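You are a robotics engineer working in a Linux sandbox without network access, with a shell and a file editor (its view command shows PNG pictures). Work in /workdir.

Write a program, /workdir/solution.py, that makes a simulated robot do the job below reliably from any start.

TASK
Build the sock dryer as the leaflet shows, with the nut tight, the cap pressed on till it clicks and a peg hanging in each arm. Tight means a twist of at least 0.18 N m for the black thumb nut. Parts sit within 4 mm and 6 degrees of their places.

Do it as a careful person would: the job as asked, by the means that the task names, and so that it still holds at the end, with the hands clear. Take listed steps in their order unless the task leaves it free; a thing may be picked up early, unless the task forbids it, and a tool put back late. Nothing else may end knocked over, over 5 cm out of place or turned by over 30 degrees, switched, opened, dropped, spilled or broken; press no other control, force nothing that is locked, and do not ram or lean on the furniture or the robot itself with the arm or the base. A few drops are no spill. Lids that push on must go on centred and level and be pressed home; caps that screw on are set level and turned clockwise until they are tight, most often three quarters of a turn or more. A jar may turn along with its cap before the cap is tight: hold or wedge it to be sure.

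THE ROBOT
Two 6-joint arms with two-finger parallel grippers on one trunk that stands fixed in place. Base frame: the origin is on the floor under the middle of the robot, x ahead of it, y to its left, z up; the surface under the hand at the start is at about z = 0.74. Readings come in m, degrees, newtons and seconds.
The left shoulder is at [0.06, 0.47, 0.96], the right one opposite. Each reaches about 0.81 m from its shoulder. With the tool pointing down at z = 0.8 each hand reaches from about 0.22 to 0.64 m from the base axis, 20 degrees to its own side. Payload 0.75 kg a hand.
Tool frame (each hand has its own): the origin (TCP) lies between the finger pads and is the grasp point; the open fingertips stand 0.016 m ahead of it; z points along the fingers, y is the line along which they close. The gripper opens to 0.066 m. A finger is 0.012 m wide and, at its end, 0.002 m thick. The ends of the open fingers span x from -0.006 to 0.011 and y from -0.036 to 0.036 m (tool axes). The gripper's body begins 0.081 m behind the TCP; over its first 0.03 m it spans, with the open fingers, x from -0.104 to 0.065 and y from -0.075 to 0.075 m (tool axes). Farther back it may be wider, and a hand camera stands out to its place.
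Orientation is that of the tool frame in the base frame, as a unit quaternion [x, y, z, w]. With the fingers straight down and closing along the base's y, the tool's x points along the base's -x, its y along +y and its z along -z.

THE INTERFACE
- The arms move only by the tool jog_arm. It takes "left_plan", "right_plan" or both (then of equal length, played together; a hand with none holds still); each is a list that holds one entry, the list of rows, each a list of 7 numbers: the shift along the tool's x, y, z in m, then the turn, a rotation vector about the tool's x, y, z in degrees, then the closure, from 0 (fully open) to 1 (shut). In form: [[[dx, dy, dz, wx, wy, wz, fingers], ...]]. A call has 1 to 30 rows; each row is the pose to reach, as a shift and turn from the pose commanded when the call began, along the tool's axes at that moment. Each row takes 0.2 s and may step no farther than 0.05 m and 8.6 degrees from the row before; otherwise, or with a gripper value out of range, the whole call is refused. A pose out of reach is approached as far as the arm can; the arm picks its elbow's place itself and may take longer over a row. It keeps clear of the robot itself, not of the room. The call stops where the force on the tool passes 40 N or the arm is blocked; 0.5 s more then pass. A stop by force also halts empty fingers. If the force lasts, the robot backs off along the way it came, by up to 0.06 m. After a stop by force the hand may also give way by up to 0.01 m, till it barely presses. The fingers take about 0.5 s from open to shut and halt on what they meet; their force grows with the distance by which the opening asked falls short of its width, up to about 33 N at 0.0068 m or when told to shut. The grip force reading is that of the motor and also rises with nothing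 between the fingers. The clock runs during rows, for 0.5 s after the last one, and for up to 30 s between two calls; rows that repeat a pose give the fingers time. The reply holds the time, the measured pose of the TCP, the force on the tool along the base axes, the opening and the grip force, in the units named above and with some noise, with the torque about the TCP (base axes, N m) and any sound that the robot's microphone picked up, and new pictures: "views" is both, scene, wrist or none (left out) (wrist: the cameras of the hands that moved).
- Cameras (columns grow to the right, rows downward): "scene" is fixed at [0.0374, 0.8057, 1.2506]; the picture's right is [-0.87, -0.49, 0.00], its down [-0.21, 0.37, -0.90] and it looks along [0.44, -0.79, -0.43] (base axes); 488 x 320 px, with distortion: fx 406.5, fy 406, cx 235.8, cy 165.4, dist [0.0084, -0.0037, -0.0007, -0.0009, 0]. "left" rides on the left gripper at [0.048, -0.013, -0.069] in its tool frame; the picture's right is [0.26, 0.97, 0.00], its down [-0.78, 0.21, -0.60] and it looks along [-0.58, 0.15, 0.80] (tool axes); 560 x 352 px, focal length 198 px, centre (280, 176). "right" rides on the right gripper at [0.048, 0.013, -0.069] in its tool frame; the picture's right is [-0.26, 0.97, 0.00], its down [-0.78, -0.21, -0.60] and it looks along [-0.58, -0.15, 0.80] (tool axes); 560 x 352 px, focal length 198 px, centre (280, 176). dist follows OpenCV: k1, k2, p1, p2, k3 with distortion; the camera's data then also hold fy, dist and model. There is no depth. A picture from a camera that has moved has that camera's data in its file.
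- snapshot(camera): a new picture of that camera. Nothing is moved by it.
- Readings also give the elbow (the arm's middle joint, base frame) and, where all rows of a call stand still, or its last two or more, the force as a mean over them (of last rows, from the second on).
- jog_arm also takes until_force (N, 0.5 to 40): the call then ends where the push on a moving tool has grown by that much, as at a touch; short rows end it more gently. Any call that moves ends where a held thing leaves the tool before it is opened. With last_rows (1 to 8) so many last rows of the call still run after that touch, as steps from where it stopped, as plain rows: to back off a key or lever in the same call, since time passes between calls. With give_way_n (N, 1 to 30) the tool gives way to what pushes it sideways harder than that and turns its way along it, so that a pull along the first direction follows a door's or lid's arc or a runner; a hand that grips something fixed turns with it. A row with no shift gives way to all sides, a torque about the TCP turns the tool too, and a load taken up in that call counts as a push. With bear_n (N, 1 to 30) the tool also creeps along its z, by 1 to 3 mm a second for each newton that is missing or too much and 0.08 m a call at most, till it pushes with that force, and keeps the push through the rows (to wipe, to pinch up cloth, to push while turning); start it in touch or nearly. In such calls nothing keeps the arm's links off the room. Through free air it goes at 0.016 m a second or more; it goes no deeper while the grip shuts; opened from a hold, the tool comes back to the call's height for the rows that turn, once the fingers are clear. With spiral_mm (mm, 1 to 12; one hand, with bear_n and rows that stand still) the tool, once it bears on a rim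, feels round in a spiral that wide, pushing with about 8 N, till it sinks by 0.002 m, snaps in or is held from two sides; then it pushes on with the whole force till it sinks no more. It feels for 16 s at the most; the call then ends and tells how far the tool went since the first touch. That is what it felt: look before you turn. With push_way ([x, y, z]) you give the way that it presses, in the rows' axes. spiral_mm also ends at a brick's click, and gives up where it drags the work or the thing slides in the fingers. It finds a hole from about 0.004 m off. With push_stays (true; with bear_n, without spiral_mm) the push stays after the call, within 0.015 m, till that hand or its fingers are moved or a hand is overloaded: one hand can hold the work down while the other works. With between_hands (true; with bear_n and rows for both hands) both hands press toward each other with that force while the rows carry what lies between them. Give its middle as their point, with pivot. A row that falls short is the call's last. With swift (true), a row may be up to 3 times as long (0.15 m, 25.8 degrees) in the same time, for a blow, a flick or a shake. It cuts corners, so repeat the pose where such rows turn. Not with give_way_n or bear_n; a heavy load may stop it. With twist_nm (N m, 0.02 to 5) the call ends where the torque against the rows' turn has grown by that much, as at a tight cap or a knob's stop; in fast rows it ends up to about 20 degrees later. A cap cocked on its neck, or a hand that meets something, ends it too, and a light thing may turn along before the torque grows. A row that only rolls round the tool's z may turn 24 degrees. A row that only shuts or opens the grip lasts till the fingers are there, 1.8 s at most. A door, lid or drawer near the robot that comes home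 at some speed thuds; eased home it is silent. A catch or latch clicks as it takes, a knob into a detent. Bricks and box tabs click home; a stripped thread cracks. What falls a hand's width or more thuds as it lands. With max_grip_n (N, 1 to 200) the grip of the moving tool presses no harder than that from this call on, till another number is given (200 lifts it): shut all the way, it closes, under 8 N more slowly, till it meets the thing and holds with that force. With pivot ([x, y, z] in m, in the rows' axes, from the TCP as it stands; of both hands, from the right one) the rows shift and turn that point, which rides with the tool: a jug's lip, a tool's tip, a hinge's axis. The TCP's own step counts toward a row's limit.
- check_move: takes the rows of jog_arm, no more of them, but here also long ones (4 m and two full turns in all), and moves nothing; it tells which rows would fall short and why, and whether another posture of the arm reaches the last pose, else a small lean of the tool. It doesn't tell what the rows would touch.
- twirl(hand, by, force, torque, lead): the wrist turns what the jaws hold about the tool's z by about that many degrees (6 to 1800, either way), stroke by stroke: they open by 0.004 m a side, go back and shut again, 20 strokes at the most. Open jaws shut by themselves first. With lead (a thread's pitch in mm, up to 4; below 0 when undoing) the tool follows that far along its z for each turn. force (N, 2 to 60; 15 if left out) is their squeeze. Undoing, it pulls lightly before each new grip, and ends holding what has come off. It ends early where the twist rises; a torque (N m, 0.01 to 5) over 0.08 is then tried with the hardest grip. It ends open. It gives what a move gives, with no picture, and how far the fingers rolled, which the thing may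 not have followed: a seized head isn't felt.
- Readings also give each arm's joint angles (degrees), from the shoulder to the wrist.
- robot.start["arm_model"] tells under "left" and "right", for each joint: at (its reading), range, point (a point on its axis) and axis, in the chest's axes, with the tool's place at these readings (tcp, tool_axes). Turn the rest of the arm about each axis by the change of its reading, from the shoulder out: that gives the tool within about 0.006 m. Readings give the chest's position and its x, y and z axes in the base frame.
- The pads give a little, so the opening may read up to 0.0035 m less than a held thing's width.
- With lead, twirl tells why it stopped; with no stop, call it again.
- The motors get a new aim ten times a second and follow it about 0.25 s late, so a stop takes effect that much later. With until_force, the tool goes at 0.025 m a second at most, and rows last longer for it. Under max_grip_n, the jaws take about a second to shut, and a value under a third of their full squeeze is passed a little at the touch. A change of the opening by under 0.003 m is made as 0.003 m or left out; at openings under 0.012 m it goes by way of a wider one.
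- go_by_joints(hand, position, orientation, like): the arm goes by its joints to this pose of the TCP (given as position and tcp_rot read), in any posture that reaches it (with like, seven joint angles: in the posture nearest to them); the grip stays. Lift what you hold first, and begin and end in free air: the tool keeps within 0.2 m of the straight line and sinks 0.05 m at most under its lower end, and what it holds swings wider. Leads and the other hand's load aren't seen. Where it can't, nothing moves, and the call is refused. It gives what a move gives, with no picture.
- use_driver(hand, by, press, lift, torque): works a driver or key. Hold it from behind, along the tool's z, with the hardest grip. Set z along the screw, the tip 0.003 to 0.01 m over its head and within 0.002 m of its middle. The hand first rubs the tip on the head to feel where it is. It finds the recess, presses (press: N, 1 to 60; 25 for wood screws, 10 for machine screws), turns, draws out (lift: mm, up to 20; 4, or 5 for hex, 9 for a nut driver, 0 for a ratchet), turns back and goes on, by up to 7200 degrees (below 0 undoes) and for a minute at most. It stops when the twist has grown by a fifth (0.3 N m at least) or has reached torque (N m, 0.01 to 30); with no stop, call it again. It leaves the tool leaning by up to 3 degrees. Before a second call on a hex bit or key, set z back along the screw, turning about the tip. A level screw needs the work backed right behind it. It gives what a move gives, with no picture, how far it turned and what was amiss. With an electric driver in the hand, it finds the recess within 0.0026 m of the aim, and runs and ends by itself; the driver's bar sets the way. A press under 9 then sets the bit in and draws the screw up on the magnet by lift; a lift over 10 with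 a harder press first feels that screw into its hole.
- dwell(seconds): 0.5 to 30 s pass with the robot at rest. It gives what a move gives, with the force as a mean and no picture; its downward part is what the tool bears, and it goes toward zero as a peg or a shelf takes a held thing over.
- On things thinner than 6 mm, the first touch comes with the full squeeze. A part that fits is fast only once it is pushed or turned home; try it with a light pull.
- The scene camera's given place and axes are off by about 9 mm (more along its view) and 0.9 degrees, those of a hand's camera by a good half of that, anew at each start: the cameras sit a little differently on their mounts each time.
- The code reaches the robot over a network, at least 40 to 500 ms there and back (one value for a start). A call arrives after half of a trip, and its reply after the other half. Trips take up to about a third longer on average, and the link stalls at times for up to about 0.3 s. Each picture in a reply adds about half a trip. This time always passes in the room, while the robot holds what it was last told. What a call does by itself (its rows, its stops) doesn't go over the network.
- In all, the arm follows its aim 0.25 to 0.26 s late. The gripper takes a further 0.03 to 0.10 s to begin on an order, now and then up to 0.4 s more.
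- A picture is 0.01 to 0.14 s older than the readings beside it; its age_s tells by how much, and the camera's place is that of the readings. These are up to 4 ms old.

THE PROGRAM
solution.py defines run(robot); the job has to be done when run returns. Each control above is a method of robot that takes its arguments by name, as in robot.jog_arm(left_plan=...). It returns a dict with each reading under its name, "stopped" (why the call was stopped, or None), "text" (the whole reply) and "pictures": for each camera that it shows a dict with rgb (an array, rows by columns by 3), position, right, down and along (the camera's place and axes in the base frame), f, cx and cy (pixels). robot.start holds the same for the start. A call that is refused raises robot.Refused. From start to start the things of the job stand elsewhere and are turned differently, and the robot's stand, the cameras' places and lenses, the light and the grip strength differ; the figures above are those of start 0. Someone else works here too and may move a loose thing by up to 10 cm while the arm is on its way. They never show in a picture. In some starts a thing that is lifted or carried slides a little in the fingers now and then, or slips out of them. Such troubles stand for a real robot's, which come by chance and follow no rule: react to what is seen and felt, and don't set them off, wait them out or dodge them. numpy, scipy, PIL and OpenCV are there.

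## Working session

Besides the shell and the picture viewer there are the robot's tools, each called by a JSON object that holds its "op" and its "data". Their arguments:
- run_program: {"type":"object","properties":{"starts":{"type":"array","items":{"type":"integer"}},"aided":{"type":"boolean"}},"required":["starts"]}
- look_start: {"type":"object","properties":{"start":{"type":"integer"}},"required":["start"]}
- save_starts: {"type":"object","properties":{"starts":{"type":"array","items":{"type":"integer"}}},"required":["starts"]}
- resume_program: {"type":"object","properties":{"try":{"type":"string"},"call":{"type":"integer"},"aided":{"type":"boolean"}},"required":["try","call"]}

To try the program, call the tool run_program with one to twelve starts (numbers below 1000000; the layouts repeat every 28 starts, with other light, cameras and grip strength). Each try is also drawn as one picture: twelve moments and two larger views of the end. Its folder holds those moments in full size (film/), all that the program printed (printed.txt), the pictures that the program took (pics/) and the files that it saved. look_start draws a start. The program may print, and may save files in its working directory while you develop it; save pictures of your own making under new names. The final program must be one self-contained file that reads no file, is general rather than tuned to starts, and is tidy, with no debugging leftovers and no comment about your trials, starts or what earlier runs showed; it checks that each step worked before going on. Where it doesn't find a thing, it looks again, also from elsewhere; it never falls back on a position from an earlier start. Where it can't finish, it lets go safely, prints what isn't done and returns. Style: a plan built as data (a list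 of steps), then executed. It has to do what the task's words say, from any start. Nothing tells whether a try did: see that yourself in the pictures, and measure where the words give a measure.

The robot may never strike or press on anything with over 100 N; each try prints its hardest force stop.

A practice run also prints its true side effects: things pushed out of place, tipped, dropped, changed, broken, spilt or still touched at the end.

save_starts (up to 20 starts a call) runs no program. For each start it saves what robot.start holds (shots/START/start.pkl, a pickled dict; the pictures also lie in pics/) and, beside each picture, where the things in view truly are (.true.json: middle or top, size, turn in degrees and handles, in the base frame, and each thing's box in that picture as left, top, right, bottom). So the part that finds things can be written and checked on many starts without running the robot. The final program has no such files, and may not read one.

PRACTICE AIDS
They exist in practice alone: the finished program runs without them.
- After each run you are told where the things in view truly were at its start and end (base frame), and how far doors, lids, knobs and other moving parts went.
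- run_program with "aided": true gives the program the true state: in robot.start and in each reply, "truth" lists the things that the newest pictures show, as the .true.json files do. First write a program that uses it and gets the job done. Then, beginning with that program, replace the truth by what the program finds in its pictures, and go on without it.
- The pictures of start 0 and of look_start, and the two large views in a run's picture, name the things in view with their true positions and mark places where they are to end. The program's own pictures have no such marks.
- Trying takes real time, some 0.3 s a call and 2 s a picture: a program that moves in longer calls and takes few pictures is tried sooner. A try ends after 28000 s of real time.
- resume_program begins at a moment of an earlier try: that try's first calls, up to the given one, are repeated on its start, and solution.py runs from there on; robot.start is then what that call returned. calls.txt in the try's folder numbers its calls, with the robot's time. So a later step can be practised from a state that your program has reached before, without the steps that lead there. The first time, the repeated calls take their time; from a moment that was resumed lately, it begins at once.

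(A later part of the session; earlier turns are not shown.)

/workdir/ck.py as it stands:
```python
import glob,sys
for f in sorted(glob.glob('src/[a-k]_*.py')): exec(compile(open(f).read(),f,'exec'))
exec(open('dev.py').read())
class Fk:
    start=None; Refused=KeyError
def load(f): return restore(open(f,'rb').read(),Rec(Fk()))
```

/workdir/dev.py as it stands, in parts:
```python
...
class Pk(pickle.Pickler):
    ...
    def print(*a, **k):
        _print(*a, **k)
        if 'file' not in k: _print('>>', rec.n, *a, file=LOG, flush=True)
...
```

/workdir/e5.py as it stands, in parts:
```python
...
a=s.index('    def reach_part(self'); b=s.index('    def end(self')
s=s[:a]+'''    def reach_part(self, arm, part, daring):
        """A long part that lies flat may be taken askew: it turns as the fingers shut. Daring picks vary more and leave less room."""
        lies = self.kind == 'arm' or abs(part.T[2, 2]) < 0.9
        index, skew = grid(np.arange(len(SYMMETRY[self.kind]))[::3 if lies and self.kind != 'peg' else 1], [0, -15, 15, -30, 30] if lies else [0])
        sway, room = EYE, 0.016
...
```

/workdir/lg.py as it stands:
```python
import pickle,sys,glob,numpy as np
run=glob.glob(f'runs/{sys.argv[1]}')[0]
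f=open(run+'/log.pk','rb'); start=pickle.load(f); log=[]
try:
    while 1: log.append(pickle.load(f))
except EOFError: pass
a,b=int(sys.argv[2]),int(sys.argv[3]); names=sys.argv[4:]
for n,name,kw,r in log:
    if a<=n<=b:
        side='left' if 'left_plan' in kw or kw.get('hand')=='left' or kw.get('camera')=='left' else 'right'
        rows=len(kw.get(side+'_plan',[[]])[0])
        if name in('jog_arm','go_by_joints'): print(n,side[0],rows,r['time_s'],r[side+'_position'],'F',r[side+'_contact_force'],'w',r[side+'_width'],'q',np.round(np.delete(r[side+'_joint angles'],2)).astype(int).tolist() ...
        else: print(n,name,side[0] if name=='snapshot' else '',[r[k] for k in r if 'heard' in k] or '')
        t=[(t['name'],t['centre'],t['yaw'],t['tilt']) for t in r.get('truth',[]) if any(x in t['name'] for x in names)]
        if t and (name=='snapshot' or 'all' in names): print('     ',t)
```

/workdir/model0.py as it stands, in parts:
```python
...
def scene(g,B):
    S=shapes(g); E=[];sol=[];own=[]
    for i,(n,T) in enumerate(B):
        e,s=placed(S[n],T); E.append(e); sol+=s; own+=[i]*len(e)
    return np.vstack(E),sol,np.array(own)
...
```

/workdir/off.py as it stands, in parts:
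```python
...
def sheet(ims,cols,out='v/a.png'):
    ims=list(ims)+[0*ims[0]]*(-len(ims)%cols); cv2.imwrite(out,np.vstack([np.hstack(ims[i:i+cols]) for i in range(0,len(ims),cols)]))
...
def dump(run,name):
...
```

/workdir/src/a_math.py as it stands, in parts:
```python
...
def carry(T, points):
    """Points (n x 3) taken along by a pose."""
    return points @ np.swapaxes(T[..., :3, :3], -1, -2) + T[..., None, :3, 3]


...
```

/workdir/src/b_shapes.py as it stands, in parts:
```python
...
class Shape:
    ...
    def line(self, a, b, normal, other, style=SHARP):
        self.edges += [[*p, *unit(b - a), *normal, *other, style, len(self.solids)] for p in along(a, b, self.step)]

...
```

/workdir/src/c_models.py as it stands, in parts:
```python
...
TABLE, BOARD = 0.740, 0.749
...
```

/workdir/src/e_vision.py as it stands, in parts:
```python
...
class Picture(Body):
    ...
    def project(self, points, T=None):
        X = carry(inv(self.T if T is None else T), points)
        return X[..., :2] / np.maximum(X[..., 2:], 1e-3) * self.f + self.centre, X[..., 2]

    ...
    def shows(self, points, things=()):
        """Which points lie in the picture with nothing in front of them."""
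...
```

View /workdir/v/a.png

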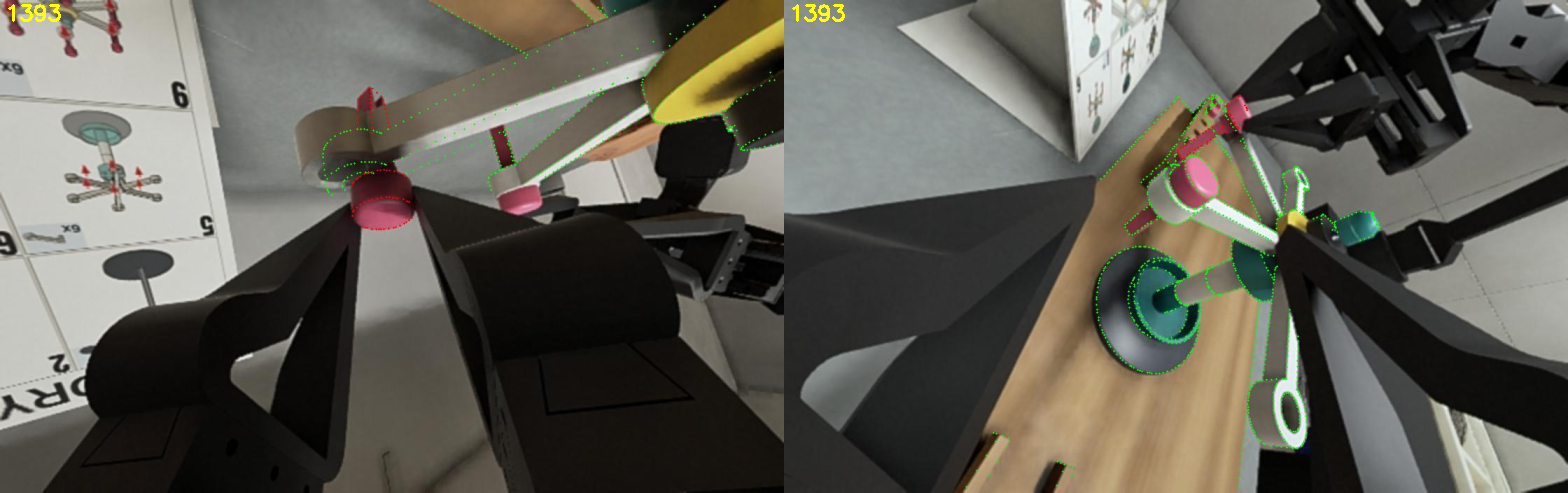

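```bash
cd /workdir; awk '/CK 14/,/CK 15/' runs/031_start16/trace.txt | grep -v "sight [0-9]*  stand" | cut -c1-190; awk '/CK 14/,/CK 15/' runs/031_start26/trace.txt | grep -v "sight [0-9]*  stand" | cut -c1-190;  awk '/CK 13/,/CK 14/' runs/031_start15/trace.txt runs/031_start8/trace.txt | grep -v "sight [0-9]*  stand" | cut -c1-190 | grep -B4 "needs a"
```

```text
CK 14 call 1515 t 2727 04:19:16
   pick 36.4s right {} skew 0 w 0.022 0.033 part [ 0.566 -0.434  0.789] pad [ 0.    -0.     0.027] z [ 0.02  0.86 -0.51] q [-15.  53.  71.  52.  85.  57.]
   sight 1520 peg 0.69 [ 0.  -0.3 -0.3 -1.  -0.1  0.3] stand 0.00 [-2.6 -2.  -1.8] board 0.72 [487.4 -24.3] r 0.5 0.5s
   take 1526 right True 0.022 0.0215 [-0.6 -0.7 -0.3  0.2  0.1  0.1]
   from_hand 4.6s right None
>> 1531 peg 1: the peg needs a new grip
   gather 1547 4 peg:0.72@[0.35  0.13  0.758] up 0.1 missing []
   pick 5.9s left {} skew 0 w 0.022 0.033 part [0.35  0.13  0.758] pad [-0.     0.     0.027] z [ 0.17  0.16 -0.97] q [-58.  42.  85.  16.  57.  15.]
   sight 1550 peg 0.76 [-0.2 -0.5  0.2  0.6 -0.7  2.5] stand 0.71 [-3.2 -0.2 -2.1] board 0.84 [488.2 -24.1] l 0.3 0.5s
   take 1555 left True 0.022 0.0215 [-0.5  1.  -0.5  0.  -0.   0.1]
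   from_hand 0.0s left (0, (array([-29.,  46.,  69.,  85., -42., -66.]), np.float64(0.92)))
   STOP 1557 jog_arm stopped in row 7 (left hand): the held thing left the tool; the commanded pose is now the measured one
   NOTE 1557 heard thud
>> 1557 peg 1: the peg slipped out of the left hand
   gather 1573 4 peg:0.81@[0.372 0.044 0.758] up 0.1 missing []
   pick 29.0s right {} skew 0 w 0.022 0.033 part [ 0.566 -0.388  0.789] pad [0.    0.    0.027] z [ 0.38  0.77 -0.51] q [  -9.   39.  100. -105.  -55.   51.]
   sight 1578 peg 0.80 [-0.2  1.7  0.6  0.8 -2.1 -3.2] stand 0.62 [-2.3 -2.4 -1.5] board 0.75 [487.6 -24.5] r 1.1 0.1s
   take 1583 right True 0.022 0.0213 [-0.9  0.1 -0.6  0.2  0.1  0.2]
   from_hand 4.9s right None
>> 1588 peg 1: the peg needs a new grip
   gather 1604 4 peg:0.69@[0.342 0.162 0.76 ] up 0.1 missing []
   pick 4.6s left {} skew 0 w 0.022 0.033 part [0.342 0.162 0.76 ] pad [0.    0.    0.027] z [ 0.16  0.19 -0.97] q [-54.  32. 105.  18.  48.  11.]
   sight 1607 peg 0.70 [ 0.1 -0.3  0.5  0.3 -0.3 -2.9] stand 0.76 [-3.3  1.6 -1.6] board 0.80 [487.7 -24.4] l 0.4 0.5s
   take 1615 left True 0.022 0.0215 [ 0.  -0.6 -0.1  0.1 -0.1  0.1]
   from_hand 0.0s left (0, (array([-24.,  65.,  44.,  82., -69., 114.]), np.float64(0.919)))
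   sight 1625 peg 0.77 [ 1.5 -0.7 -1.7 -0.2  0.6  2.3] stand 0.72 [-3.6  0.7 -2.1] board 0.76 [487.6 -24.6] l 0.8 r 1.3 r 1.5 1.3s
   sight 1630 peg 0.82 [-1.2 -0.2 -1.1 -0.1  3.2  1.9] stand 0.72 [-3.3  1.1 -2.4] board 0.72 [487.6 -24.7] l 0.3 r 1.7 0.2s
>> 1631 peg 1: the left arm cannot reach that far
   from_hand 4.1s left None
>> 1636 peg 1: the peg needs a new grip
   gather 1654 4 peg:0.74@[ 0.329 -0.051  0.759] up 0.1 missing []
   pick 26.7s right {} skew 0 w 0.022 0.033 part [ 0.564 -0.341  0.789] pad [0.    0.    0.027] z [ 0.51  0.7  -0.5 ] q [ -1.  36. 108. -87. -45.  46.]
   sight 1658 peg 0.83 [ 0.5  0.   0.3 -0.7 -1.5  6.4] stand 0.63 [-2.6 -1.1 -2.1] board 0.66 [486.8 -24.7] r 0.5 0.1s
   take 1664 right True 0.022 0.0213 [ 1.   0.3 -0.6 -0.1  0.2  0.4]
   from_hand 0.0s right (0, (array([ 39.,  47.,  53.,  35.,  29., -42.]), np.float64(0.938)))
   sight 1675 peg 0.76 [-0.7 -1.1 -0.7  1.7  1.4  0.2] stand 0.66 [-2.4 -0.  -2.1] board 0.91 [486.6 -23.9] r 1.8 l 0.5 l 0.7 1.6s
   sight 1682 peg 0.75 [ 1.  -0.2 -1.3  0.1 -0.  -0.7] stand 0.00 [-2.9 -0.8 -1.7] board 0.80 [486.8 -24. ] r 1.1 l 1.0 1.1s
   lower 1694 True [ 0.5  1.2 53.6] [ 1.1 -0.3 21.6]
   sight 1697 peg 0.72 [-2.9  1.1  0.1 -0.6 -1.  -0.3] stand 0.00 [-2.9 -1.4 -1.9] board 0.75 [486.8 -23.8] r 0.4 l 0.4 1.0s
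   sight 1703 peg 0.86 [-0.7  0.4  0.2  0.1 -1.6 -1.7] stand 0.00 [-2.7 -1.6 -1.9] board 0.80 [487.1 -23.5] r 1.0 l 0.3 0.2s
   accept True [-0.5 -0.5  0.5] 2.2 0.86
CK 15 call 1703 t 3243 04:26:39
CK 14 call 1902 t 3162 04:28:34
   pick 10.8s right {} skew 0 w 0.022 0.033 part [ 0.667 -0.387  0.789] pad [0.    0.    0.027] z [ 0.49 -0.   -0.87] q [ 9. 43. 74. -7. 36. 14.]
   sight 1907 peg 0.74 [ 0.7  1.   0.9 -0.9 -0.5 -0.9] stand 0.00 [-1.   5.2 -3.7] board 0.82 [592.3  24.4] r 0.8 0.5s
   take 1913 right True 0.022 0.0215 [-0.3 -0.  -0.  -0.1  0.1 -0.1]
   from_hand 1.9s right None
>> 1917 peg 1: the peg needs a new grip
   gather 1935 4 peg:0.74@[0.469 0.026 0.759] up 0.1 missing []
   pick 8.9s right {} skew 0 w 0.022 0.033 part [0.469 0.026 0.759] pad [-0.     0.     0.027] z [ 0.01  0.8  -0.59] q [  36.   55.   75. -101.  -39.   53.]
   sight 1939 peg 0.65 [-0.3  0.2  2.7 -1.6 -0.4  1.1] stand 0.74 [-2.1  3.7 -2.9] board 0.81 [592.3  24.4] r 1.5 0.5s
   take 1944 right True 0.022 0.0215 [-0.6  1.  -0.1 -0.1 -0.3  0. ]
   from_hand 2.1s right None
>> 1949 peg 1: the peg needs a new grip
   gather 1963 4 peg:0.80@[ 0.394 -0.154  0.755] up -0.1 missing []
   pick 3.6s left {} skew 0 w 0.022 0.033 part [ 0.394 -0.154  0.755] pad [-0.     0.     0.027] z [ 0.2  -0.46 -0.87] q [-63.  66.  43.  -2.  43. 143.]
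   sight 1969 peg 0.71 [ 2.  -1.5 -0.6 -3.1 -0.4 93.4] stand 0.00 [-2.   3.2 -3.3] board 0.77 [592.6  24.8] l 0.9 0.7s
   pick 2.1s left {} skew 15 w 0.022 0.044 part [ 0.394 -0.154  0.758] pad [-0.    -0.     0.027] z [ 0.56 -0.32 -0.76] q [-71.  67.  46.  39.  44. 127.]
   sight 1972 peg 0.62 [-0.6 -0.3  0.6  0.3  0.5  0.7] stand 0.00 [-2.   3.2 -3.3] board 0.70 [592.6  24.8] l 1.0 0.7s
   take 1977 left True 0.022 0.0231 [-0.1 -0.5  0.3  0.1  0.1  0.2]
   from_hand 0.1s left (0, (array([-28.,  50.,  47., -30.,  29.,  36.]), np.float64(0.935)))
   sight 1987 peg 0.53 [ 4.1 -5.7 -0.1 -2.8 -1.3  1.3] stand 0.65 [-1.2  2.6 -3.9] board 0.85 [592.4  25.2] l 3.2 r 1.3 r 1.5 1.6s
   sight 1994 peg 0.54 [ 0.8 -3.   0.7 -0.1 -4.6  1. ] stand 0.74 [-3.   2.2 -3.8] board 0.79 [593.   25.2] l 0.8 r 0.3 r 1.0 1.7s
   sight 2002 peg 0.49 [-1.5  3.1 -0.9 -4.4 -0.8  0.1] stand 0.59 [-2.9  3.3 -3.3] board 0.88 [592.5  24.8] l 2.1 r 0.4 r 1.4 1.7s
>> 2008 peg 1: the peg needs a new grip
   gather 2025 4 peg:0.73@[ 0.478 -0.12   0.759] up 0.1 missing []
   pick 10.7s right {} skew 0 w 0.0132 0.024 part [ 0.478 -0.12   0.759] pad [0.   0.   0.01] z [ 0.22  0.4  -0.89] q [ 34.  41.  89.  28.  30. -12.]
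   sight 2028 peg 0.82 [ 0.1  0.2 -0.6  1.  -0.8  0.5] stand 0.74 [-5.   2.6 -4.6] board 0.87 [592.6  24.6] r 0.4 0.2s
   take 2033 right True 0.0132 0.0125 [ 0.2  0.3 -0.1 -0.   0.1 -0.1]
   from_hand 2.4s right (np.int64(1), (array([0.   , 0.   , 0.027]), np.float64(0.022)))
   sight 2042 peg 0.73 [-1.5 -1.2  1.2 -1.3  1.   1.9] stand 0.74 [-3.7  4.2 -4.2] board 0.80 [592.8  24.7] r 0.8 l 0.7 l 1.3 1.5s
   take 2047 left True 0.022 0.0215 [ 0.6 -0.9  0.2 -0.1  0.4  0.3]
   sight 2053 peg 0.79 [-0.7 -0.4  0.4  0.7  1.2  0.7] stand 0.73 [-3.   4.5 -4.5] board 0.89 [592.7  24.7] l 0.6 r 0.3 1.3s
   from_hand 0.1s left (0, (array([-24.,  54.,  47., 121., -32.,  70.]), np.float64(0.922)))
   sight 2064 peg 0.79 [ 0.8 -1.2  0.4 -0.7 -0.7 -2.4] stand 0.80 [-2.5  4.5 -3.7] board 0.84 [592.2  25.2] l 0.4 r 0.5 r 1.5 0.4s
   sight 2069 peg 0.78 [-0.6  1.  -1.  -0.2  0.3 -0.4] stand 0.70 [-1.5  6.  -3.7] board 0.77 [592.   24.8] l 0.1 r 1.0 0.4s
   lower 2080 True [ 0.6  0.1 54.2] [-0.5  0.5  0.5]
   sight 2083 peg 0.76 [ 0.3  0.7  0.2  0.4 -0.2  0.8] stand 0.68 [-0.8  6.9 -3.6] board 0.79 [592.   24.7] l 0.2 r 0.3 0.3s
   sight 2089 peg 0.85 [ 0.3  0.4 -0.6 -1.2 -4.7  0.2] stand 0.50 [-1.5  7.5 -3.3] board 0.78 [592.5  24.6] l 0.8 r 0.4 0.4s
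   accept True [ 0.7 -0.6  0.6] 0.6 0.85
CK 15 call 2089 t 3602 04:34:11
   pick 4.1s right {} skew 0 w 0.017 0.033 part [ 0.611 -0.423  0.759] pad [-0.     0.    -0.002] z [-0.   -0.01 -1.  ] q [   6.   53.   61.   -4.   67. -165.]
   sight 1277 cap 0.69 [-1.2 -0.3  1.  -2.9  3.1  6.8] stand 0.00 [-2.2 -1.8 -0.4] board 0.58 [484.9 -77.2] r 1.9 0.4s
   take 1286 right True 0.017 0.0167 [-3.1  1.1  2.3 -0.1 -0.6  0.8]
   from_hand 1.5s right None
>> 1290 cap: the cap needs a new grip
--
   pick 3.1s right {} skew 0 w 0.017 0.033 part [ 0.61  -0.41   0.764] pad [-0.    -0.    -0.002] z [ 0.02  0.04 -1.  ] q [   5.   51.   65.    5.   63. -162.]
   sight 1212 cap 0.63 [-1.3 -2.4  1.4  1.6 -0.2  0.9] stand 0.00 [ 0.1 -1.4 -2.5] board 0.82 [490.4 -83. ] r 0.4 0.4s
   take 1220 right True 0.017 0.0166 [-1.8  0.1  1.   0.2 -0.4  0.9]
   from_hand 1.2s right None
>> 1224 cap: the cap needs a new grip
```

```bash
cd /workdir; python3 lg.py 031_start15 1275 1287 | cut -c1-200; python3 lg.py 031_start8 1211 1221 | cut -c1-200; grep -h -B2 "take .* 0.017 " runs/03[01]*/trace.txt | grep "pick\|take" | cut -c1-170 | paste - - | sed 's/  */ /g; s/pick [0-9.]*s//; s/skew 0 w 0.017 0.033//' | cut -c1-210
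```

```text
1275 r 28 2322.1 [0.6076, -0.4248, 0.8158] F [-3.5, -0.3, 0.6] w 0.0656 q [6, 49, 59, -4, 72, -165]  
1276 dwell  
1277 snapshot r 
1278 r 1 2325.2 [0.6089, -0.4247, 0.8161] F [-3.9, -1.0, 0.5] w 0.0326 q [6, 50, 59, -4, 72, -166]  
1279 r 6 2327.1 [0.6077, -0.4228, 0.7909] F [4.6, 1.1, -1.7] w 0.0326 q [6, 50, 64, -3, 64, -173]  
1280 r 2 2328.2 [0.6042, -0.4241, 0.7913] F [4.5, 1.3, -1.0] w 0.0326 q [6, 49, 65, -3, 64, -173]  
1281 r 4 2329.7 [0.6062, -0.4251, 0.7751] F [2.2, 0.4, 7.1] w 0.0326 q [6, 50, 66, -3, 61, -173]  
1282 r 2 2330.9 [0.6074, -0.4253, 0.7716] F [0.1, -0.4, 5.8] w 0.0326 q [6, 51, 65, -3, 61, -173]  
1283 r 2 2332.0 [0.6073, -0.4255, 0.7714] F [9.5, 1.4, 8.6] w 0.0323 q [6, 51, 65, -3, 61, -173]  
1284 r 2 2333.2 [0.6073, -0.4255, 0.7711] F [8.9, 1.0, 10.8] w 0.0323 q [6, 51, 65, -3, 61, -174]  
1285 r 1 2334.4 [0.6057, -0.4314, 0.7697] F [7.4, 0.1, 8.5] w 0.0167 q [5, 51, 66, -3, 61, -174]  
1286 dwell  
1287 r 9 2338.3 [0.6016, -0.433, 0.8205] F [0.0, 0.7, -2.2] w 0.0167 q [5, 46, 64, -3, 69, -172]  
1211 dwell  
1212 snapshot r 
1213 r 1 2095.7 [0.6028, -0.4073, 0.8243] F [0.1, -0.3, 1.3] w 0.0328 q [5, 46, 64, 5, 68, -162]  
1214 r 5 2097.3 [0.6038, -0.4048, 0.8013] F [-0.3, 0.2, 1.7] w 0.0328 q [6, 48, 64, 3, 66, -162]  
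1215 r 5 2098.9 [0.6055, -0.4042, 0.7774] F [-0.1, -0.9, 4.5] w 0.0328 q [6, 51, 64, 3, 63, -161]  
1216 r 2 2099.9 [0.6063, -0.404, 0.776] F [0.9, -1.0, 3.2] w 0.0328 q [6, 51, 64, 3, 63, -161]  
1217 r 2 2100.9 [0.606, -0.4035, 0.7759] F [3.5, -1.1, 4.1] w 0.0328 q [6, 51, 64, 3, 63, -162]  
1218 r 2 2101.9 [0.6059, -0.4035, 0.7756] F [7.1, -1.5, 3.0] w 0.0328 q [6, 51, 64, 3, 63, -162]  
1219 r 1 2102.9 [0.6051, -0.4042, 0.7746] F [4.3, -0.5, 6.1] w 0.0166 q [6, 51, 64, 3, 63, -161]  
1220 dwell  
1221 r 9 2106.4 [0.6032, -0.4034, 0.8302] F [0.2, 0.2, -1.4] w 0.0166 q [6, 46, 62, 3, 70, -160]  
  right {}  part [ 0.387 -0.168 0.759] pad [-0. 0. 0.001] z [-0.07 0.64 -0.77] q [ 25. 34. 114. 73. 40. 54.]	 take 1154 right True 0.017 0.0171 [-0.3 -0.9 0.7 0.1 -0. -0.4]
  right {}  part [ 0.527 -0.11 0.759] pad [ 0. -0. 0.001] z [ 0.13 0.76 -0.63] q [ 25. 50. 84. 75. 43. -116.]	 take 1436 right True 0.017 0.0167 [ 0.1 0.8 0.4 -0. -0.1 0.4]
  right {'daring': True} skew 0 w 0.017 0.024 part [ 0.592 -0.335 0.759] pad [ 0.003 -0.001 0.001] z [-0.18 0.03 -0.98] q [ 12. 62. 43. 6. 86. -16	 take 1106 right True 0.017 0.0167 [ 0.3 -2.6 0.1 0.1 0.2 -0.5]
  right {'daring': True} skew 0 w 0.017 0.026 part [ 0.59 -0.335 0.761] pad [ 0.003 0.001 -0.003] z [-0.21 -0. -0.98] q [ 12. 64. 38. 5. 92. -1	 take 1277 right True 0.017 0.0163 [-0.7 -0.7 -0. 0. -0.2 0.1]
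  right {'daring': True} skew 1 w 0.017 0.031 part [ 0.346 -0.092 0.754] pad [-0. 0.003 -0.002] z [ 0.18 0.16 -0.97] q [ 53. 34. 103. -5. 33. 112.]	 take 1310 right True 0.017 0.0171 [-1.5 -0.6 0.9 0. -0.4 0.2]
  right {}  part [ 0.359 -0.215 0.759] pad [0. 0. 0.001] z [-0.44 0.2 -0.88] q [ 30. 39. 96. 23. 67. -139.]	 take 1258 right True 0.017 0.017 [-0.8 -0.1 0.1 0.1 -0.3 -0.3]
  right {} skew 0 w 0.022 0.033 part [ 0.616 -0.254 0.789] pad [0. 0. 0.027] z [ 0.88 0.4 -0.24] q [ 21. 44. 108. -8. -47. 3.]	 NOTE 1343 right hand out of reach, approached as far as the arm can row 11 (row 11
  right {}  part [ 0.352 -0.476 0.759] pad [0. 0. 0.001] z [-0.35 -0.04 -0.94] q [ 2. 28. 116. -2. 52. 0.]	 take 1150 right True 0.017 0.017 [ 0.1 -0.6 0.4 0.2 -0.1 0. ]
  right {}  part [ 0.399 -0.123 0.759] pad [-0. -0. 0.001] z [-0.14 0.61 -0.78] q [ 32. 39. 101. 56. 44. -115.]	 take 1304 right True 0.017 0.0164 [ 0.1 0.8 -0.4 -0.3 -0. -0.3]
  right {}  part [ 0.402 -0.176 0.759] pad [-0. -0. 0.001] z [-0.08 0.64 -0.76] q [ 22. 36. 110. 68. 45. 53.]	 take 1407 right True 0.017 0.0168 [-0.3 0.2 1.1 0. 0.2 -0.2]
  right {}  part [ 0.314 -0.429 0.758] pad [-0. 0. 0.001] z [-0.16 0.18 -0.97] q [ 1. 17. 135. 15. 37. -150.]	 take 1259 right True 0.017 0.0167 [ 0.3 -0.7 -0. -0. 0.4 0.2]
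  right {}  part [ 0.611 -0.423 0.759] pad [-0. 0. -0.002] z [-0. -0.01 -1. ] q [ 6. 53. 61. -4. 67. -165.]	 take 1286 right True 0.017 0.0167 [-3.1 1.1 2.3 -0.1 -0.6 0.8]
  left {}  part [0.347 0.058 0.759] pad [ 0. -0. 0.001] z [ 0.72 0.23 -0.65] q [ -74. 49. 85. -120. -65. 53.]	 take 1315 left True 0.017 0.017 [-0.3 0. 0.6 0.2 0.1 0.1]
  right {}  part [ 0.372 -0.088 0.759] pad [-0. 0. 0.001] z [ 0.64 0.04 -0.77] q [ 66. 39. 105. -74. 38. -57.]	 take 1474 right True 0.017 0.017 [ 0. 0.1 0.9 0.2 -0.1 -0. ]
  right {}  part [ 0.429 -0.216 0.759] pad [-0. -0. 0.001] z [-0. 0.34 -0.94] q [ 24. 32. 106. 35. 38. 89.]	 take 1242 right True 0.017 0.0168 [-0.2 -0.1 -0.4 0.1 -0.1 -0.2]
  right {'daring': True} skew 5 w 0.017 0.027 part [ 0.514 -0.208 0.759] pad [-0.001 -0.003 -0. ] z [ 0.05 0.47 -0.88] q [ 21. 42. 88. 38. 44. -88.]	 take 1284 right True 0.017 0.0166 [ 0.4 -0.6 -0.5 0.1 -0.2 -
  right {}  part [ 0.344 -0.418 0.758] pad [0. 0. 0.001] z [-0.3 0.32 -0.9 ] q [ -3. 28. 120. 21. 55. 26.]	 take 1183 right True 0.017 0.0172 [-0.9 0.6 1.3 0.1 0.1 -0.1]
  right {}  part [ 0.334 -0.05 0.759] pad [-0. 0. 0.001] z [ 0.04 0.76 -0.65] q [ 43. 37. 114. -67. -32. 35.]	 take 1197 right True 0.017 0.0168 [-0.9 -0.8 -0.7 0.2 -0.4 0.5]
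  right {}  part [ 0.602 -0.505 0.759] pad [-0. 0. 0.001] z [-0.02 -0.03 -1. ] q [ -5. 52. 64. 7. 64. 165.]	 take 1282 right True 0.017 0.0166 [-3.8 -1.1 5.2 0.3 -1. -0.4]
  left {}  part [ 0.473 -0.047 0.759] pad [ 0. -0. 0.001] z [ 0.78 -0.11 -0.61] q [-63. 64. 56. 64. 48. -98.]	 take 1864 left True 0.017 0.0168 [ 0.1 0.5 0.7 -0.2 0.2 0.3]
  right {}  part [ 0.61 -0.41 0.764] pad [-0. -0. -0.002] z [ 0.02 0.04 -1. ] q [ 5. 51. 65. 5. 63. -162.]	 take 1220 right True 0.017 0.0166 [-1.8 0.1 1. 0.2 -0.4 0.9]
  right {}  part [0.361 0.05 0.759] pad [0. 0. 0.001] z [ 0.51 -0.04 -0.86] q [ 70. 59. 56. -33. 61. -88.]	 take 1251 right True 0.017 0.0173 [ 0.9 0. -0.6 0.2 -0.2 0. ]
```

```bash
cd /workdir; python3 - <<'E'
import cv2,numpy as np,glob
ims=[]
for s in (0,3,7,11,13,17,23,26,12):
    f=glob.glob(f'shots/{s}/pics/*scene.png')[0]; im=cv2.imread(f); cv2.putText(im,str(s),(5,20),0,.7,(0,255,255),2); ims.append(im)
cv2.imwrite('v/a.png',np.vstack([np.hstack(ims[i:i+3]) for i in (0,3,6)]))
E
ls shots/0/pics; python3 -c "
import json,glob
for t in json.load(open(glob.glob('/workdir/shots/0/pics/*scene*.true.json')[0])): print(t if isinstance(t,str) else {k:t[k] for k in list(t)[:3]})" | cut -c1-150 | tail -8
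```

```text
000_left.json
000_left.png
000_left.true.json
000_right.json
000_right.png
000_right.true.json
000_scene.json
000_scene.png
000_scene.true.json
time_s
things
```

View /workdir/v/a.png

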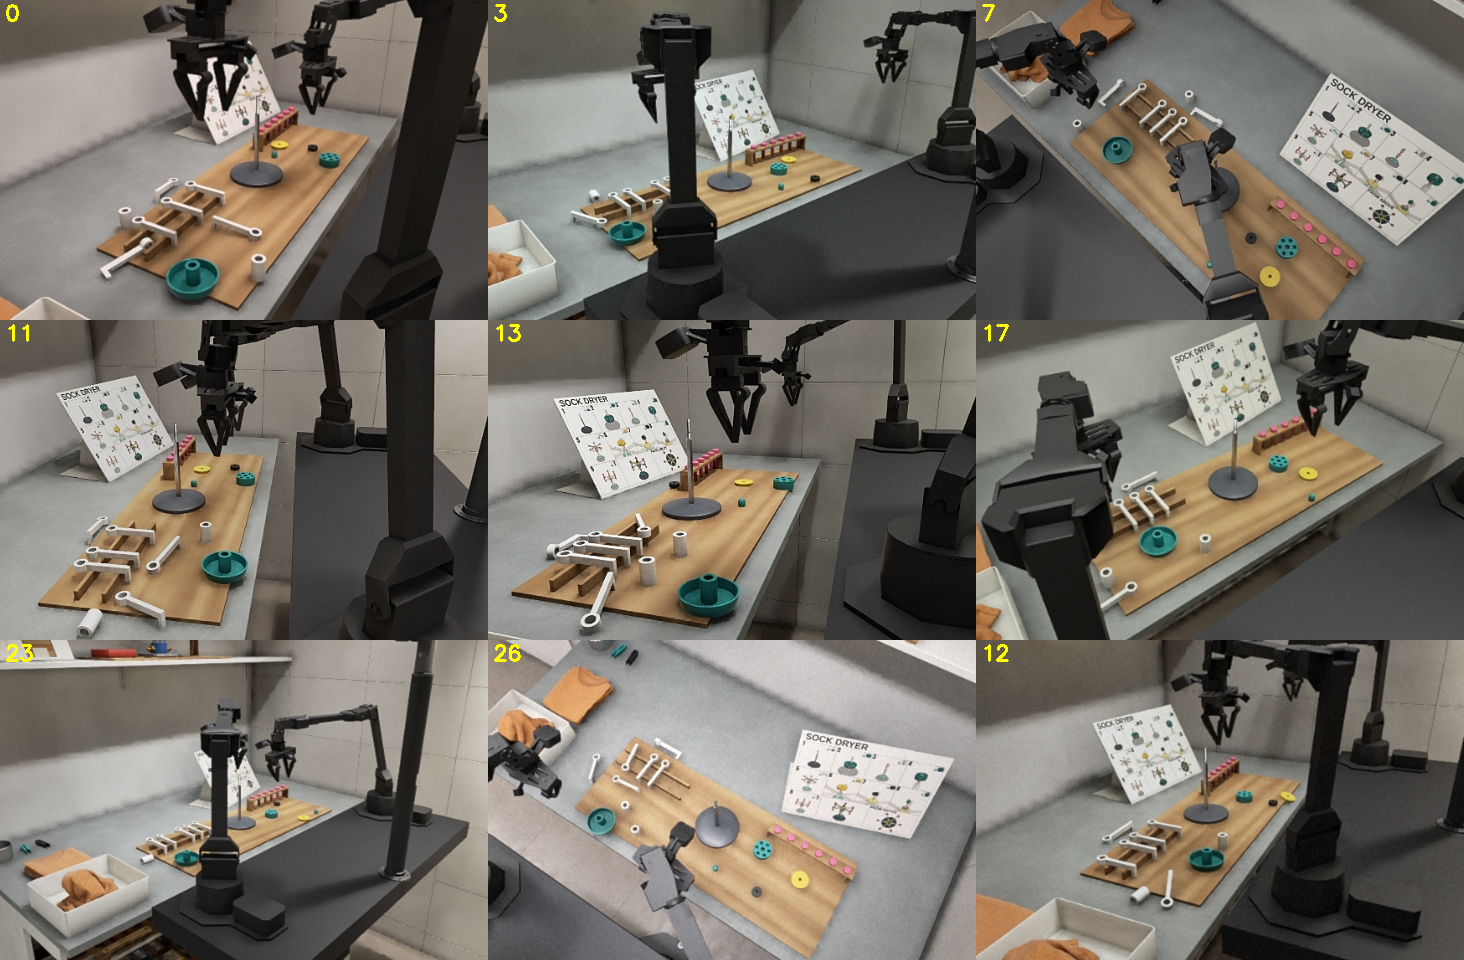

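```bash
cd /workdir; export OMP_NUM_THREADS=1 OPENBLAS_NUM_THREADS=1; cat > t69.py <<'E'
from off import *
ims=[]
for run in sys.argv[1:]:
    name=sorted(glob.glob(f'runs/{run}/g*.pkl'))[0][-9:-4]
    b,P,kinds=dump(run,name)
    x,y=np.meshgrid(np.arange(.36,.04,-.002),np.arange(.06,-.6,-.002),indexing='ij')
    pts=carry(b.layout,np.c_[x.ravel(),y.ravel(),np.full(x.size,TABLE)])
    best=None
    for p in P:
        s=p.shows(pts[::50]).mean()
        if best is None or s>best[0]: best=s,p
    p=best[1]; uv=p.project(pts)[0].reshape(*x.shape,2).astype(np.float32)
    im=cv2.remap(np.clip(p.tones[...,::-1],0,255).astype(np.uint8),uv,None,cv2.INTER_LINEAR)
    for gx in (.15,.2,.25): cv2.line(im,(0,int((.36-gx)/.002)),(999,int((.36-gx)/.002)),(0,0,255),1)
    for gy in (0,-.1,-.2,-.3,-.4,-.5): cv2.line(im,(int((.06-gy)/.002),0),(int((.06-gy)/.002),999),(0,0,255),1)
    cv2.putText(im,run[9:],(5,20),0,.7,(0,255,255),2); ims.append(im)
sheet(ims,4)
E
python3 t69.py $(cd runs; ls -d 031_* 030_*)
```

```text
(no output)
```

View /workdir/v/a.png

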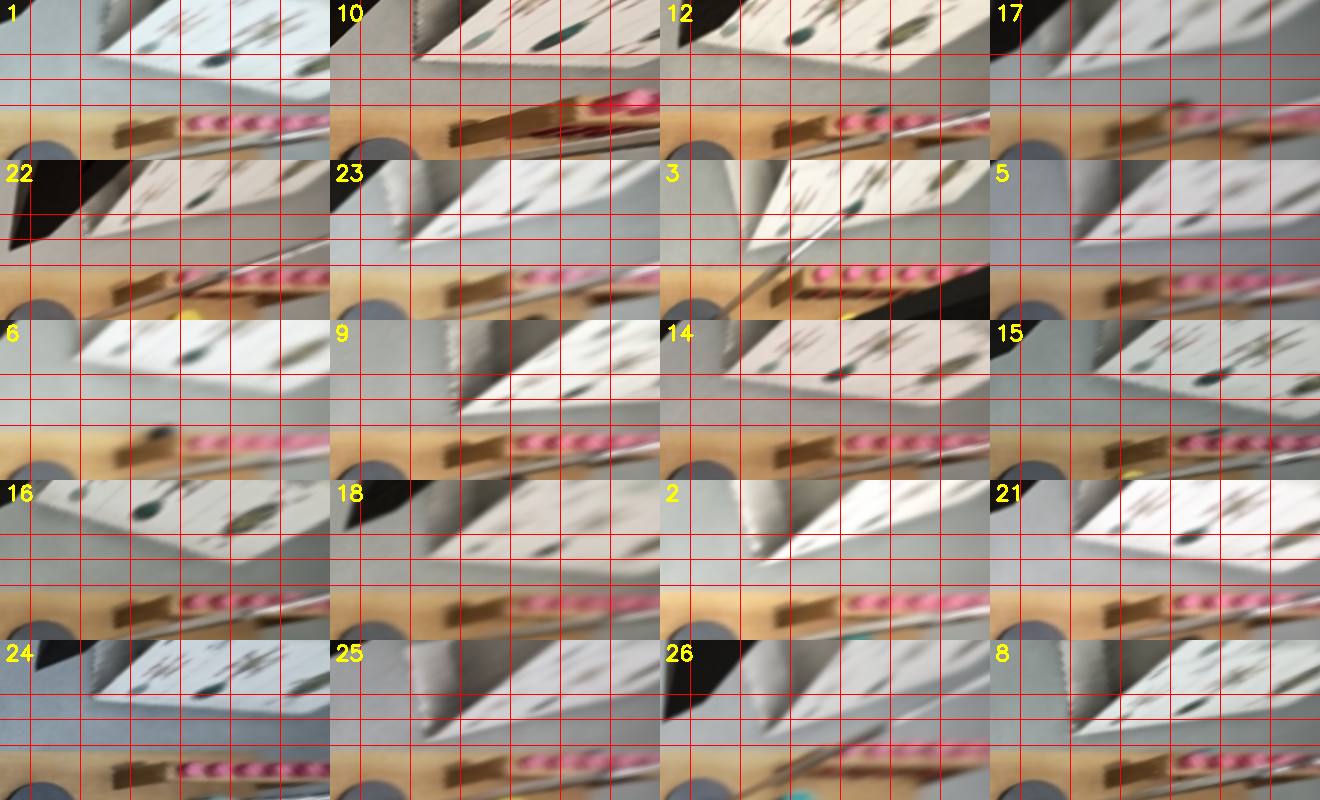

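```bash
cd /workdir; grep -H "STOP\|NOTE" runs/031*/trace.txt | grep -v click | sed 's/runs.031_start//; s/.trace.txt//' | cut -c1-260
```

```text
14:   NOTE 561 left hand out of reach, approached as far as the arm can row 15 (row 15: the arm can't take that pose from this posture; short by 0.015 m and 5.0 degrees)
14:   NOTE 1285 heard snap
15:   NOTE 1348 heard snap
15:   NOTE 1651 heard thud
16:   NOTE 1508 heard snap
16:   STOP 1557 jog_arm stopped in row 7 (left hand): the held thing left the tool; the commanded pose is now the measured one
16:   NOTE 1557 heard thud
16:   NOTE 1891 heard thud
18:   STOP 457 jog_arm stopped in row 4 (left hand): the held thing left the tool; the commanded pose is now the measured one
18:   NOTE 1273 heard snap
18:   NOTE 1615 left hand out of reach, approached as far as the arm can row 12 (row 12: the arm can't take that pose from this posture; short by 0.005 m and 1.0 degrees)
2:   NOTE 1313 heard snap
21:   NOTE 1218 heard snap
21:   NOTE 1238 right hand out of reach, approached as far as the arm can row 8 (row 8: the arm can't take that pose from this posture; short by 0.016 m and 3.0 degrees)
24:   NOTE 1224 heard snap
25:   STOP 386 jog_arm stopped in row 2 (right hand): the arm was blocked; the commanded pose is now the measured one
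25:   STOP 388 jog_arm stopped in row 4 (right hand): the arm was blocked; the commanded pose is now the measured one
25:   STOP 424 jog_arm stopped in row 2 (right hand): the arm was blocked; the commanded pose is now the measured one
25:   STOP 470 jog_arm stopped in row 2 (right hand): the arm was blocked; the commanded pose is now the measured one
25:   STOP 546 jog_arm stopped in row 1 (right hand): the held thing left the tool; the commanded pose is now the measured one
25:   STOP 1284 jog_arm stopped in row 27 (right hand): the held thing left the tool; the commanded pose is now the measured one
25:   NOTE 1284 heard thud
26:   NOTE 1855 left hand out of reach, approached as far as the arm can row 13 (row 13: the arm can't take that pose from this posture; short by 0.009 m and 2.0 degrees)
26:   NOTE 1895 heard snap
8:   NOTE 1279 heard snap
8:   NOTE 1394 heard thud
```

```bash
cd /workdir; grep -H -A12 "slipped out" runs/0[23]*/trace.txt | grep "slipped\|gather" | sed 's/runs.//; s/.trace.txt//' | cut -c1-150 | head -40
```

```text
026_start0:>> 1353 cap: the cap slipped out of the right hand
026_start0-   gather 1368 4 missing ['cap']
027_start13:>> 233 x: the cap slipped out of the left hand
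027_start17:>> 127 cap: the cap slipped out of the right hand
027_start17-   gather 154 4 missing ['cap']
027_start22:>> 124 cap: the cap slipped out of the right hand
027_start26:>> 142 cap: the cap slipped out of the left hand
028_start0:>> 744 arm 6: the arm slipped out of the left hand
028_start0-   gather 759 4 arm:0.89@[0.412 0.035 0.766] up -1.0 missing []
028_start11:>> 1373 peg 2: the peg slipped out of the right hand
028_start11-   gather 1389 4 missing ['peg']
028_start20:>> 556 arm 5: the arm slipped out of the left hand
028_start20-   gather 572 4 arm:0.89@[0.547 0.194 0.768] up 1.0 missing []
028_start4:>> 275 hub: the hub slipped out of the right hand
028_start4-   gather 290 4 hub:0.82@[ 0.391 -0.244  0.761] up -1.0 missing []
030_start10:>> 1510 peg 1: the peg slipped out of the left hand
030_start10-   gather 1526 4 peg:0.75@[0.414 0.148 0.758] up 0.2 missing []
030_start12:>> 1107 cap: the cap slipped out of the right hand
030_start12-   gather 1124 4 cap:0.66@[ 0.584 -0.334  0.759] up 1.0 missing []
030_start17:>> 1355 peg 2: the peg slipped out of the right hand
030_start17-   gather 1371 4 missing ['peg']
030_start9:>> 340 arm 1: the arm slipped out of the left hand
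030_start9-   gather 356 4 arm:0.91@[0.447 0.355 0.75 ] up 1.0 missing []
031_start16:>> 1557 peg 1: the peg slipped out of the left hand
031_start16-   gather 1573 4 peg:0.81@[0.372 0.044 0.758] up 0.1 missing []
031_start18:>> 457 arm 2: the arm slipped out of the left hand
031_start18-   gather 472 4 arm:0.92@[0.538 0.269 0.768] up 1.0 missing []
031_start25:>> 546 arm 3: the arm slipped out of the right hand
031_start25-   gather 566 4 arm:0.70@[ 0.398 -0.006  0.759] up -0.1 missing []
031_start25:>> 1284 cap: the cap slipped out of the right hand
031_start25-   gather 1300 4 cap:0.61@[ 0.434 -0.084  0.77 ] up -0.1 missing []
```

```bash
cd /workdir; python3 lg.py 031_start25 378 392 | cut -c1-170;  python3 lg.py 031_start25 421 425 | cut -c1-170; python3 lg.py 031_start25 467 471 | cut -c1-170; python3 lg.py 031_start25 535 548 | cut -c1-170; awk '/CK 04/,/CK 07/' runs/031_start25/trace.txt | grep -v "sight [0-9]*  stand" | cut -c1-150 | head -16
```

```text
378 l 17 794.8 [0.4511, -0.0197, 0.9479] F [-3.0, 2.4, -0.2] w 0.0656 q [52, 36, 64, -5, 47, 136]  
379 dwell  
380 snapshot l 
381 l 16 801.2 [0.53, 0.0211, 0.9415] F [0.0, 0.2, 1.9] w 0.0656 q [32, 40, 80, 100, 42, 33]  
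382 dwell  
383 snapshot r 
384 snapshot l 
385 r 3 805.8 [0.5817, -0.0786, 0.975] F [0.0, -0.7, 0.4] w 0.013 q [21, 56, 61, -71, -74, -28]  
386 r 2 807.7 [0.5813, -0.0793, 0.9738] F [0.5, -0.4, 0.2] w 0.013 q [21, 56, 61, -70, -74, -28] stopped in row 2 (right hand): the arm was blocked; the commanded pose is
387 r 0 808.8 [0.5813, -0.0793, 0.9739] F [-0.1, -0.2, -0.7] w 0.013 q [21, 56, 62, -70, -74, -28]  
388 r 4 811.0 [0.5789, -0.0788, 0.9905] F [0.0, 0.0, 0.4] w 0.013 q [21, 55, 61, -71, -75, -29] stopped in row 4 (right hand): the arm was blocked; the commanded pose is 
389 l 0 812.3 [0.5293, 0.0213, 0.9388] F [-0.5, 0.0, -0.6] w 0.0656 q [32, 40, 80, 99, 42, 34]  
390 l 22 817.7 [0.2994, 0.364, 1.0703] F [2.1, -0.8, -0.7] w 0.0656 q [24, -16, 105, -1, 94, 27]  
391 r 0 820.4 [0.5788, -0.0788, 0.9905] F [2.1, 0.7, -0.5] w 0.013 q [21, 55, 61, -71, -75, -30]  
392 r 30 827.4 [0.436, -0.1146, 1.4862] F [0.6, -1.3, 0.2] w 0.013 q [44, 3, 62, 27, -4, -85]  
421 dwell  
422 snapshot r 
423 snapshot l 
424 r 2 890.0 [0.597, -0.1277, 0.9527] F [-2.4, 0.1, 0.0] w 0.066 q [15, 59, 57, 102, 80, 154] stopped in row 2 (right hand): the arm was blocked; the commanded pose is n
425 r 0 892.1 [0.5971, -0.1277, 0.9531] F [-0.8, -0.2, 0.4] w 0.066 q [15, 59, 57, 102, 80, 154]  
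467 snapshot l 
468 r 2 1003.1 [0.5754, -0.1551, 0.974] F [-2.7, -0.2, 1.2] w 0.013 q [13, 47, 77, -74, -77, 148]  
469 r 2 1004.4 [0.5763, -0.1558, 0.9734] F [4.4, 1.2, -1.8] w 0.013 q [13, 47, 78, -74, -77, 148]  
470 r 2 1006.2 [0.5757, -0.1557, 0.975] F [-2.1, -0.4, -0.3] w 0.013 q [13, 46, 78, -74, -77, 148] stopped in row 2 (right hand): the arm was blocked; the commanded pose 
471 r 0 1007.4 [0.5758, -0.1557, 0.9751] F [-0.4, -0.3, -1.2] w 0.013 q [13, 46, 78, -74, -77, 148]  
535 snapshot r 
536 r 30 1150.5 [0.2937, -0.0147, 0.9195] F [-1.1, -1.7, 0.4] w 0.0659 q [63, 20, 92, 0, 46, -66]  
537 r 14 1154.2 [0.2853, -0.007, 0.9225] F [0.3, -2.4, 0.3] w 0.0659 q [66, 21, 91, -7, 47, -133]  
538 dwell  
539 snapshot l 
540 snapshot r 
541 r 1 1160.3 [0.2842, -0.0062, 0.923] F [-0.8, -1.2, -0.3] w 0.0289 q [66, 21, 91, -8, 47, -133]  
542 r 4 1162.1 [0.2981, 0.0006, 0.908] F [-0.1, 0.1, 0.0] w 0.0289 q [64, 23, 92, -4, 40, -137]  
543 r 5 1164.0 [0.3049, 0.0065, 0.8834] F [-1.9, -1.7, 0.1] w 0.0289 q [64, 26, 91, -4, 38, -136]  
544 r 1 1165.4 [0.3054, 0.0066, 0.8835] F [-2.3, -1.8, 0.4] w 0.0126 q [64, 26, 91, -4, 38, -136]  
545 dwell  
546 l 1 1168.1 [0.3553, 0.0477, 0.8697] F [-0.3, 0.3, 0.9] w 0.025 q [39, 31, 116, -61, -53, 102] stopped in row 1 (right hand): the held thing left the tool; the command
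547 l 0 1169.2 [0.355, 0.0477, 0.8695] F [0.1, 0.4, -0.1] w 0.025 q [39, 31, 116, -62, -53, 103]  
548 l 8 1171.8 [0.3525, 0.096, 0.8822] F [1.2, 0.5, -2.1] w 0.025 q [33, 26, 124, -67, -57, 102]  
CK 04 call 340 t 685 03:33:32
   pick 8.0s left {} skew 0 w 0.0092 0.025 part [0.549 0.395 0.747] pad [-0.04 -0.    0.01] z [ 0.08  0.04 -1.  ] q [-11.  36.  95.   5.  49. -42.]
   sight 346 arm 0.83 [-0.4  1.9 -0.5  1.8 -0.2 -0. ] stand 0.00 [ 1.3 -1.6  2.9] board 0.71 [488.6 -91.4] l 1.2 0.2s
   take 351 left True 0.0092 0.008 [-0.1  0.9  0.3  0.1  0.1 -0.1]
   from_hand 0.3s left (np.int64(1), (array([0.015, 0.   , 0.01 ]), np.float64(0.0129)))
   sight 361 arm 0.74 [ 0.9 -1.   0.9  1.   0.6  2. ] stand 0.55 [ 0.3 -1.7  2.9] board 0.54 [488.1 -90.7] l 2.6 r 0.4 r 1.2 1.9s
   take 368 right True 0.0129 0.013 [ 0.1  0.5 -0.1  0.1 -0.1  0. ]
   sight 374 arm 0.78 [-0.6 -0.9  0.1 -0.5  0.8 -1.4] stand 0.62 [ 0.8 -1.4  2.8] board 0.71 [488.2 -91.8] r 0.2 l 2.3 2.5s
   from_hand 0.0s right (0, (array([ 21.,  59.,  60., -71., -75., -31.]), np.float64(0.915)))
   sight 384 arm 0.83 [-0.3 -0.8 -0.8 -0.9 -0.5 -0.7] stand 0.80 [-0.2 -1.1  1.8] board 0.84 [488.2 -91.5] r 0.9 l 0.8 l 0.2 0.4s
   STOP 386 jog_arm stopped in row 2 (right hand): the arm was blocked; the commanded pose is now the measured one
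>> 386 arm 1: the right arm was stopped
   STOP 388 jog_arm stopped in row 4 (right hand): the arm was blocked; the commanded pose is now the measured one
>> 388 arm 1: the right arm was stopped
   from_hand 0.0s right (0, (array([ 21.,  58.,  61., 110.,  72., 150.]), np.float64(0.916)))
   sight 402 arm 0.82 [-0.2  3.4  0.   1.4 -0.5 -3.9] stand 0.72 [-0.6  0.   1.8] board 0.87 [488.2 -91.2] r 0.9 l 0.8 l 0.6 0.8s
```

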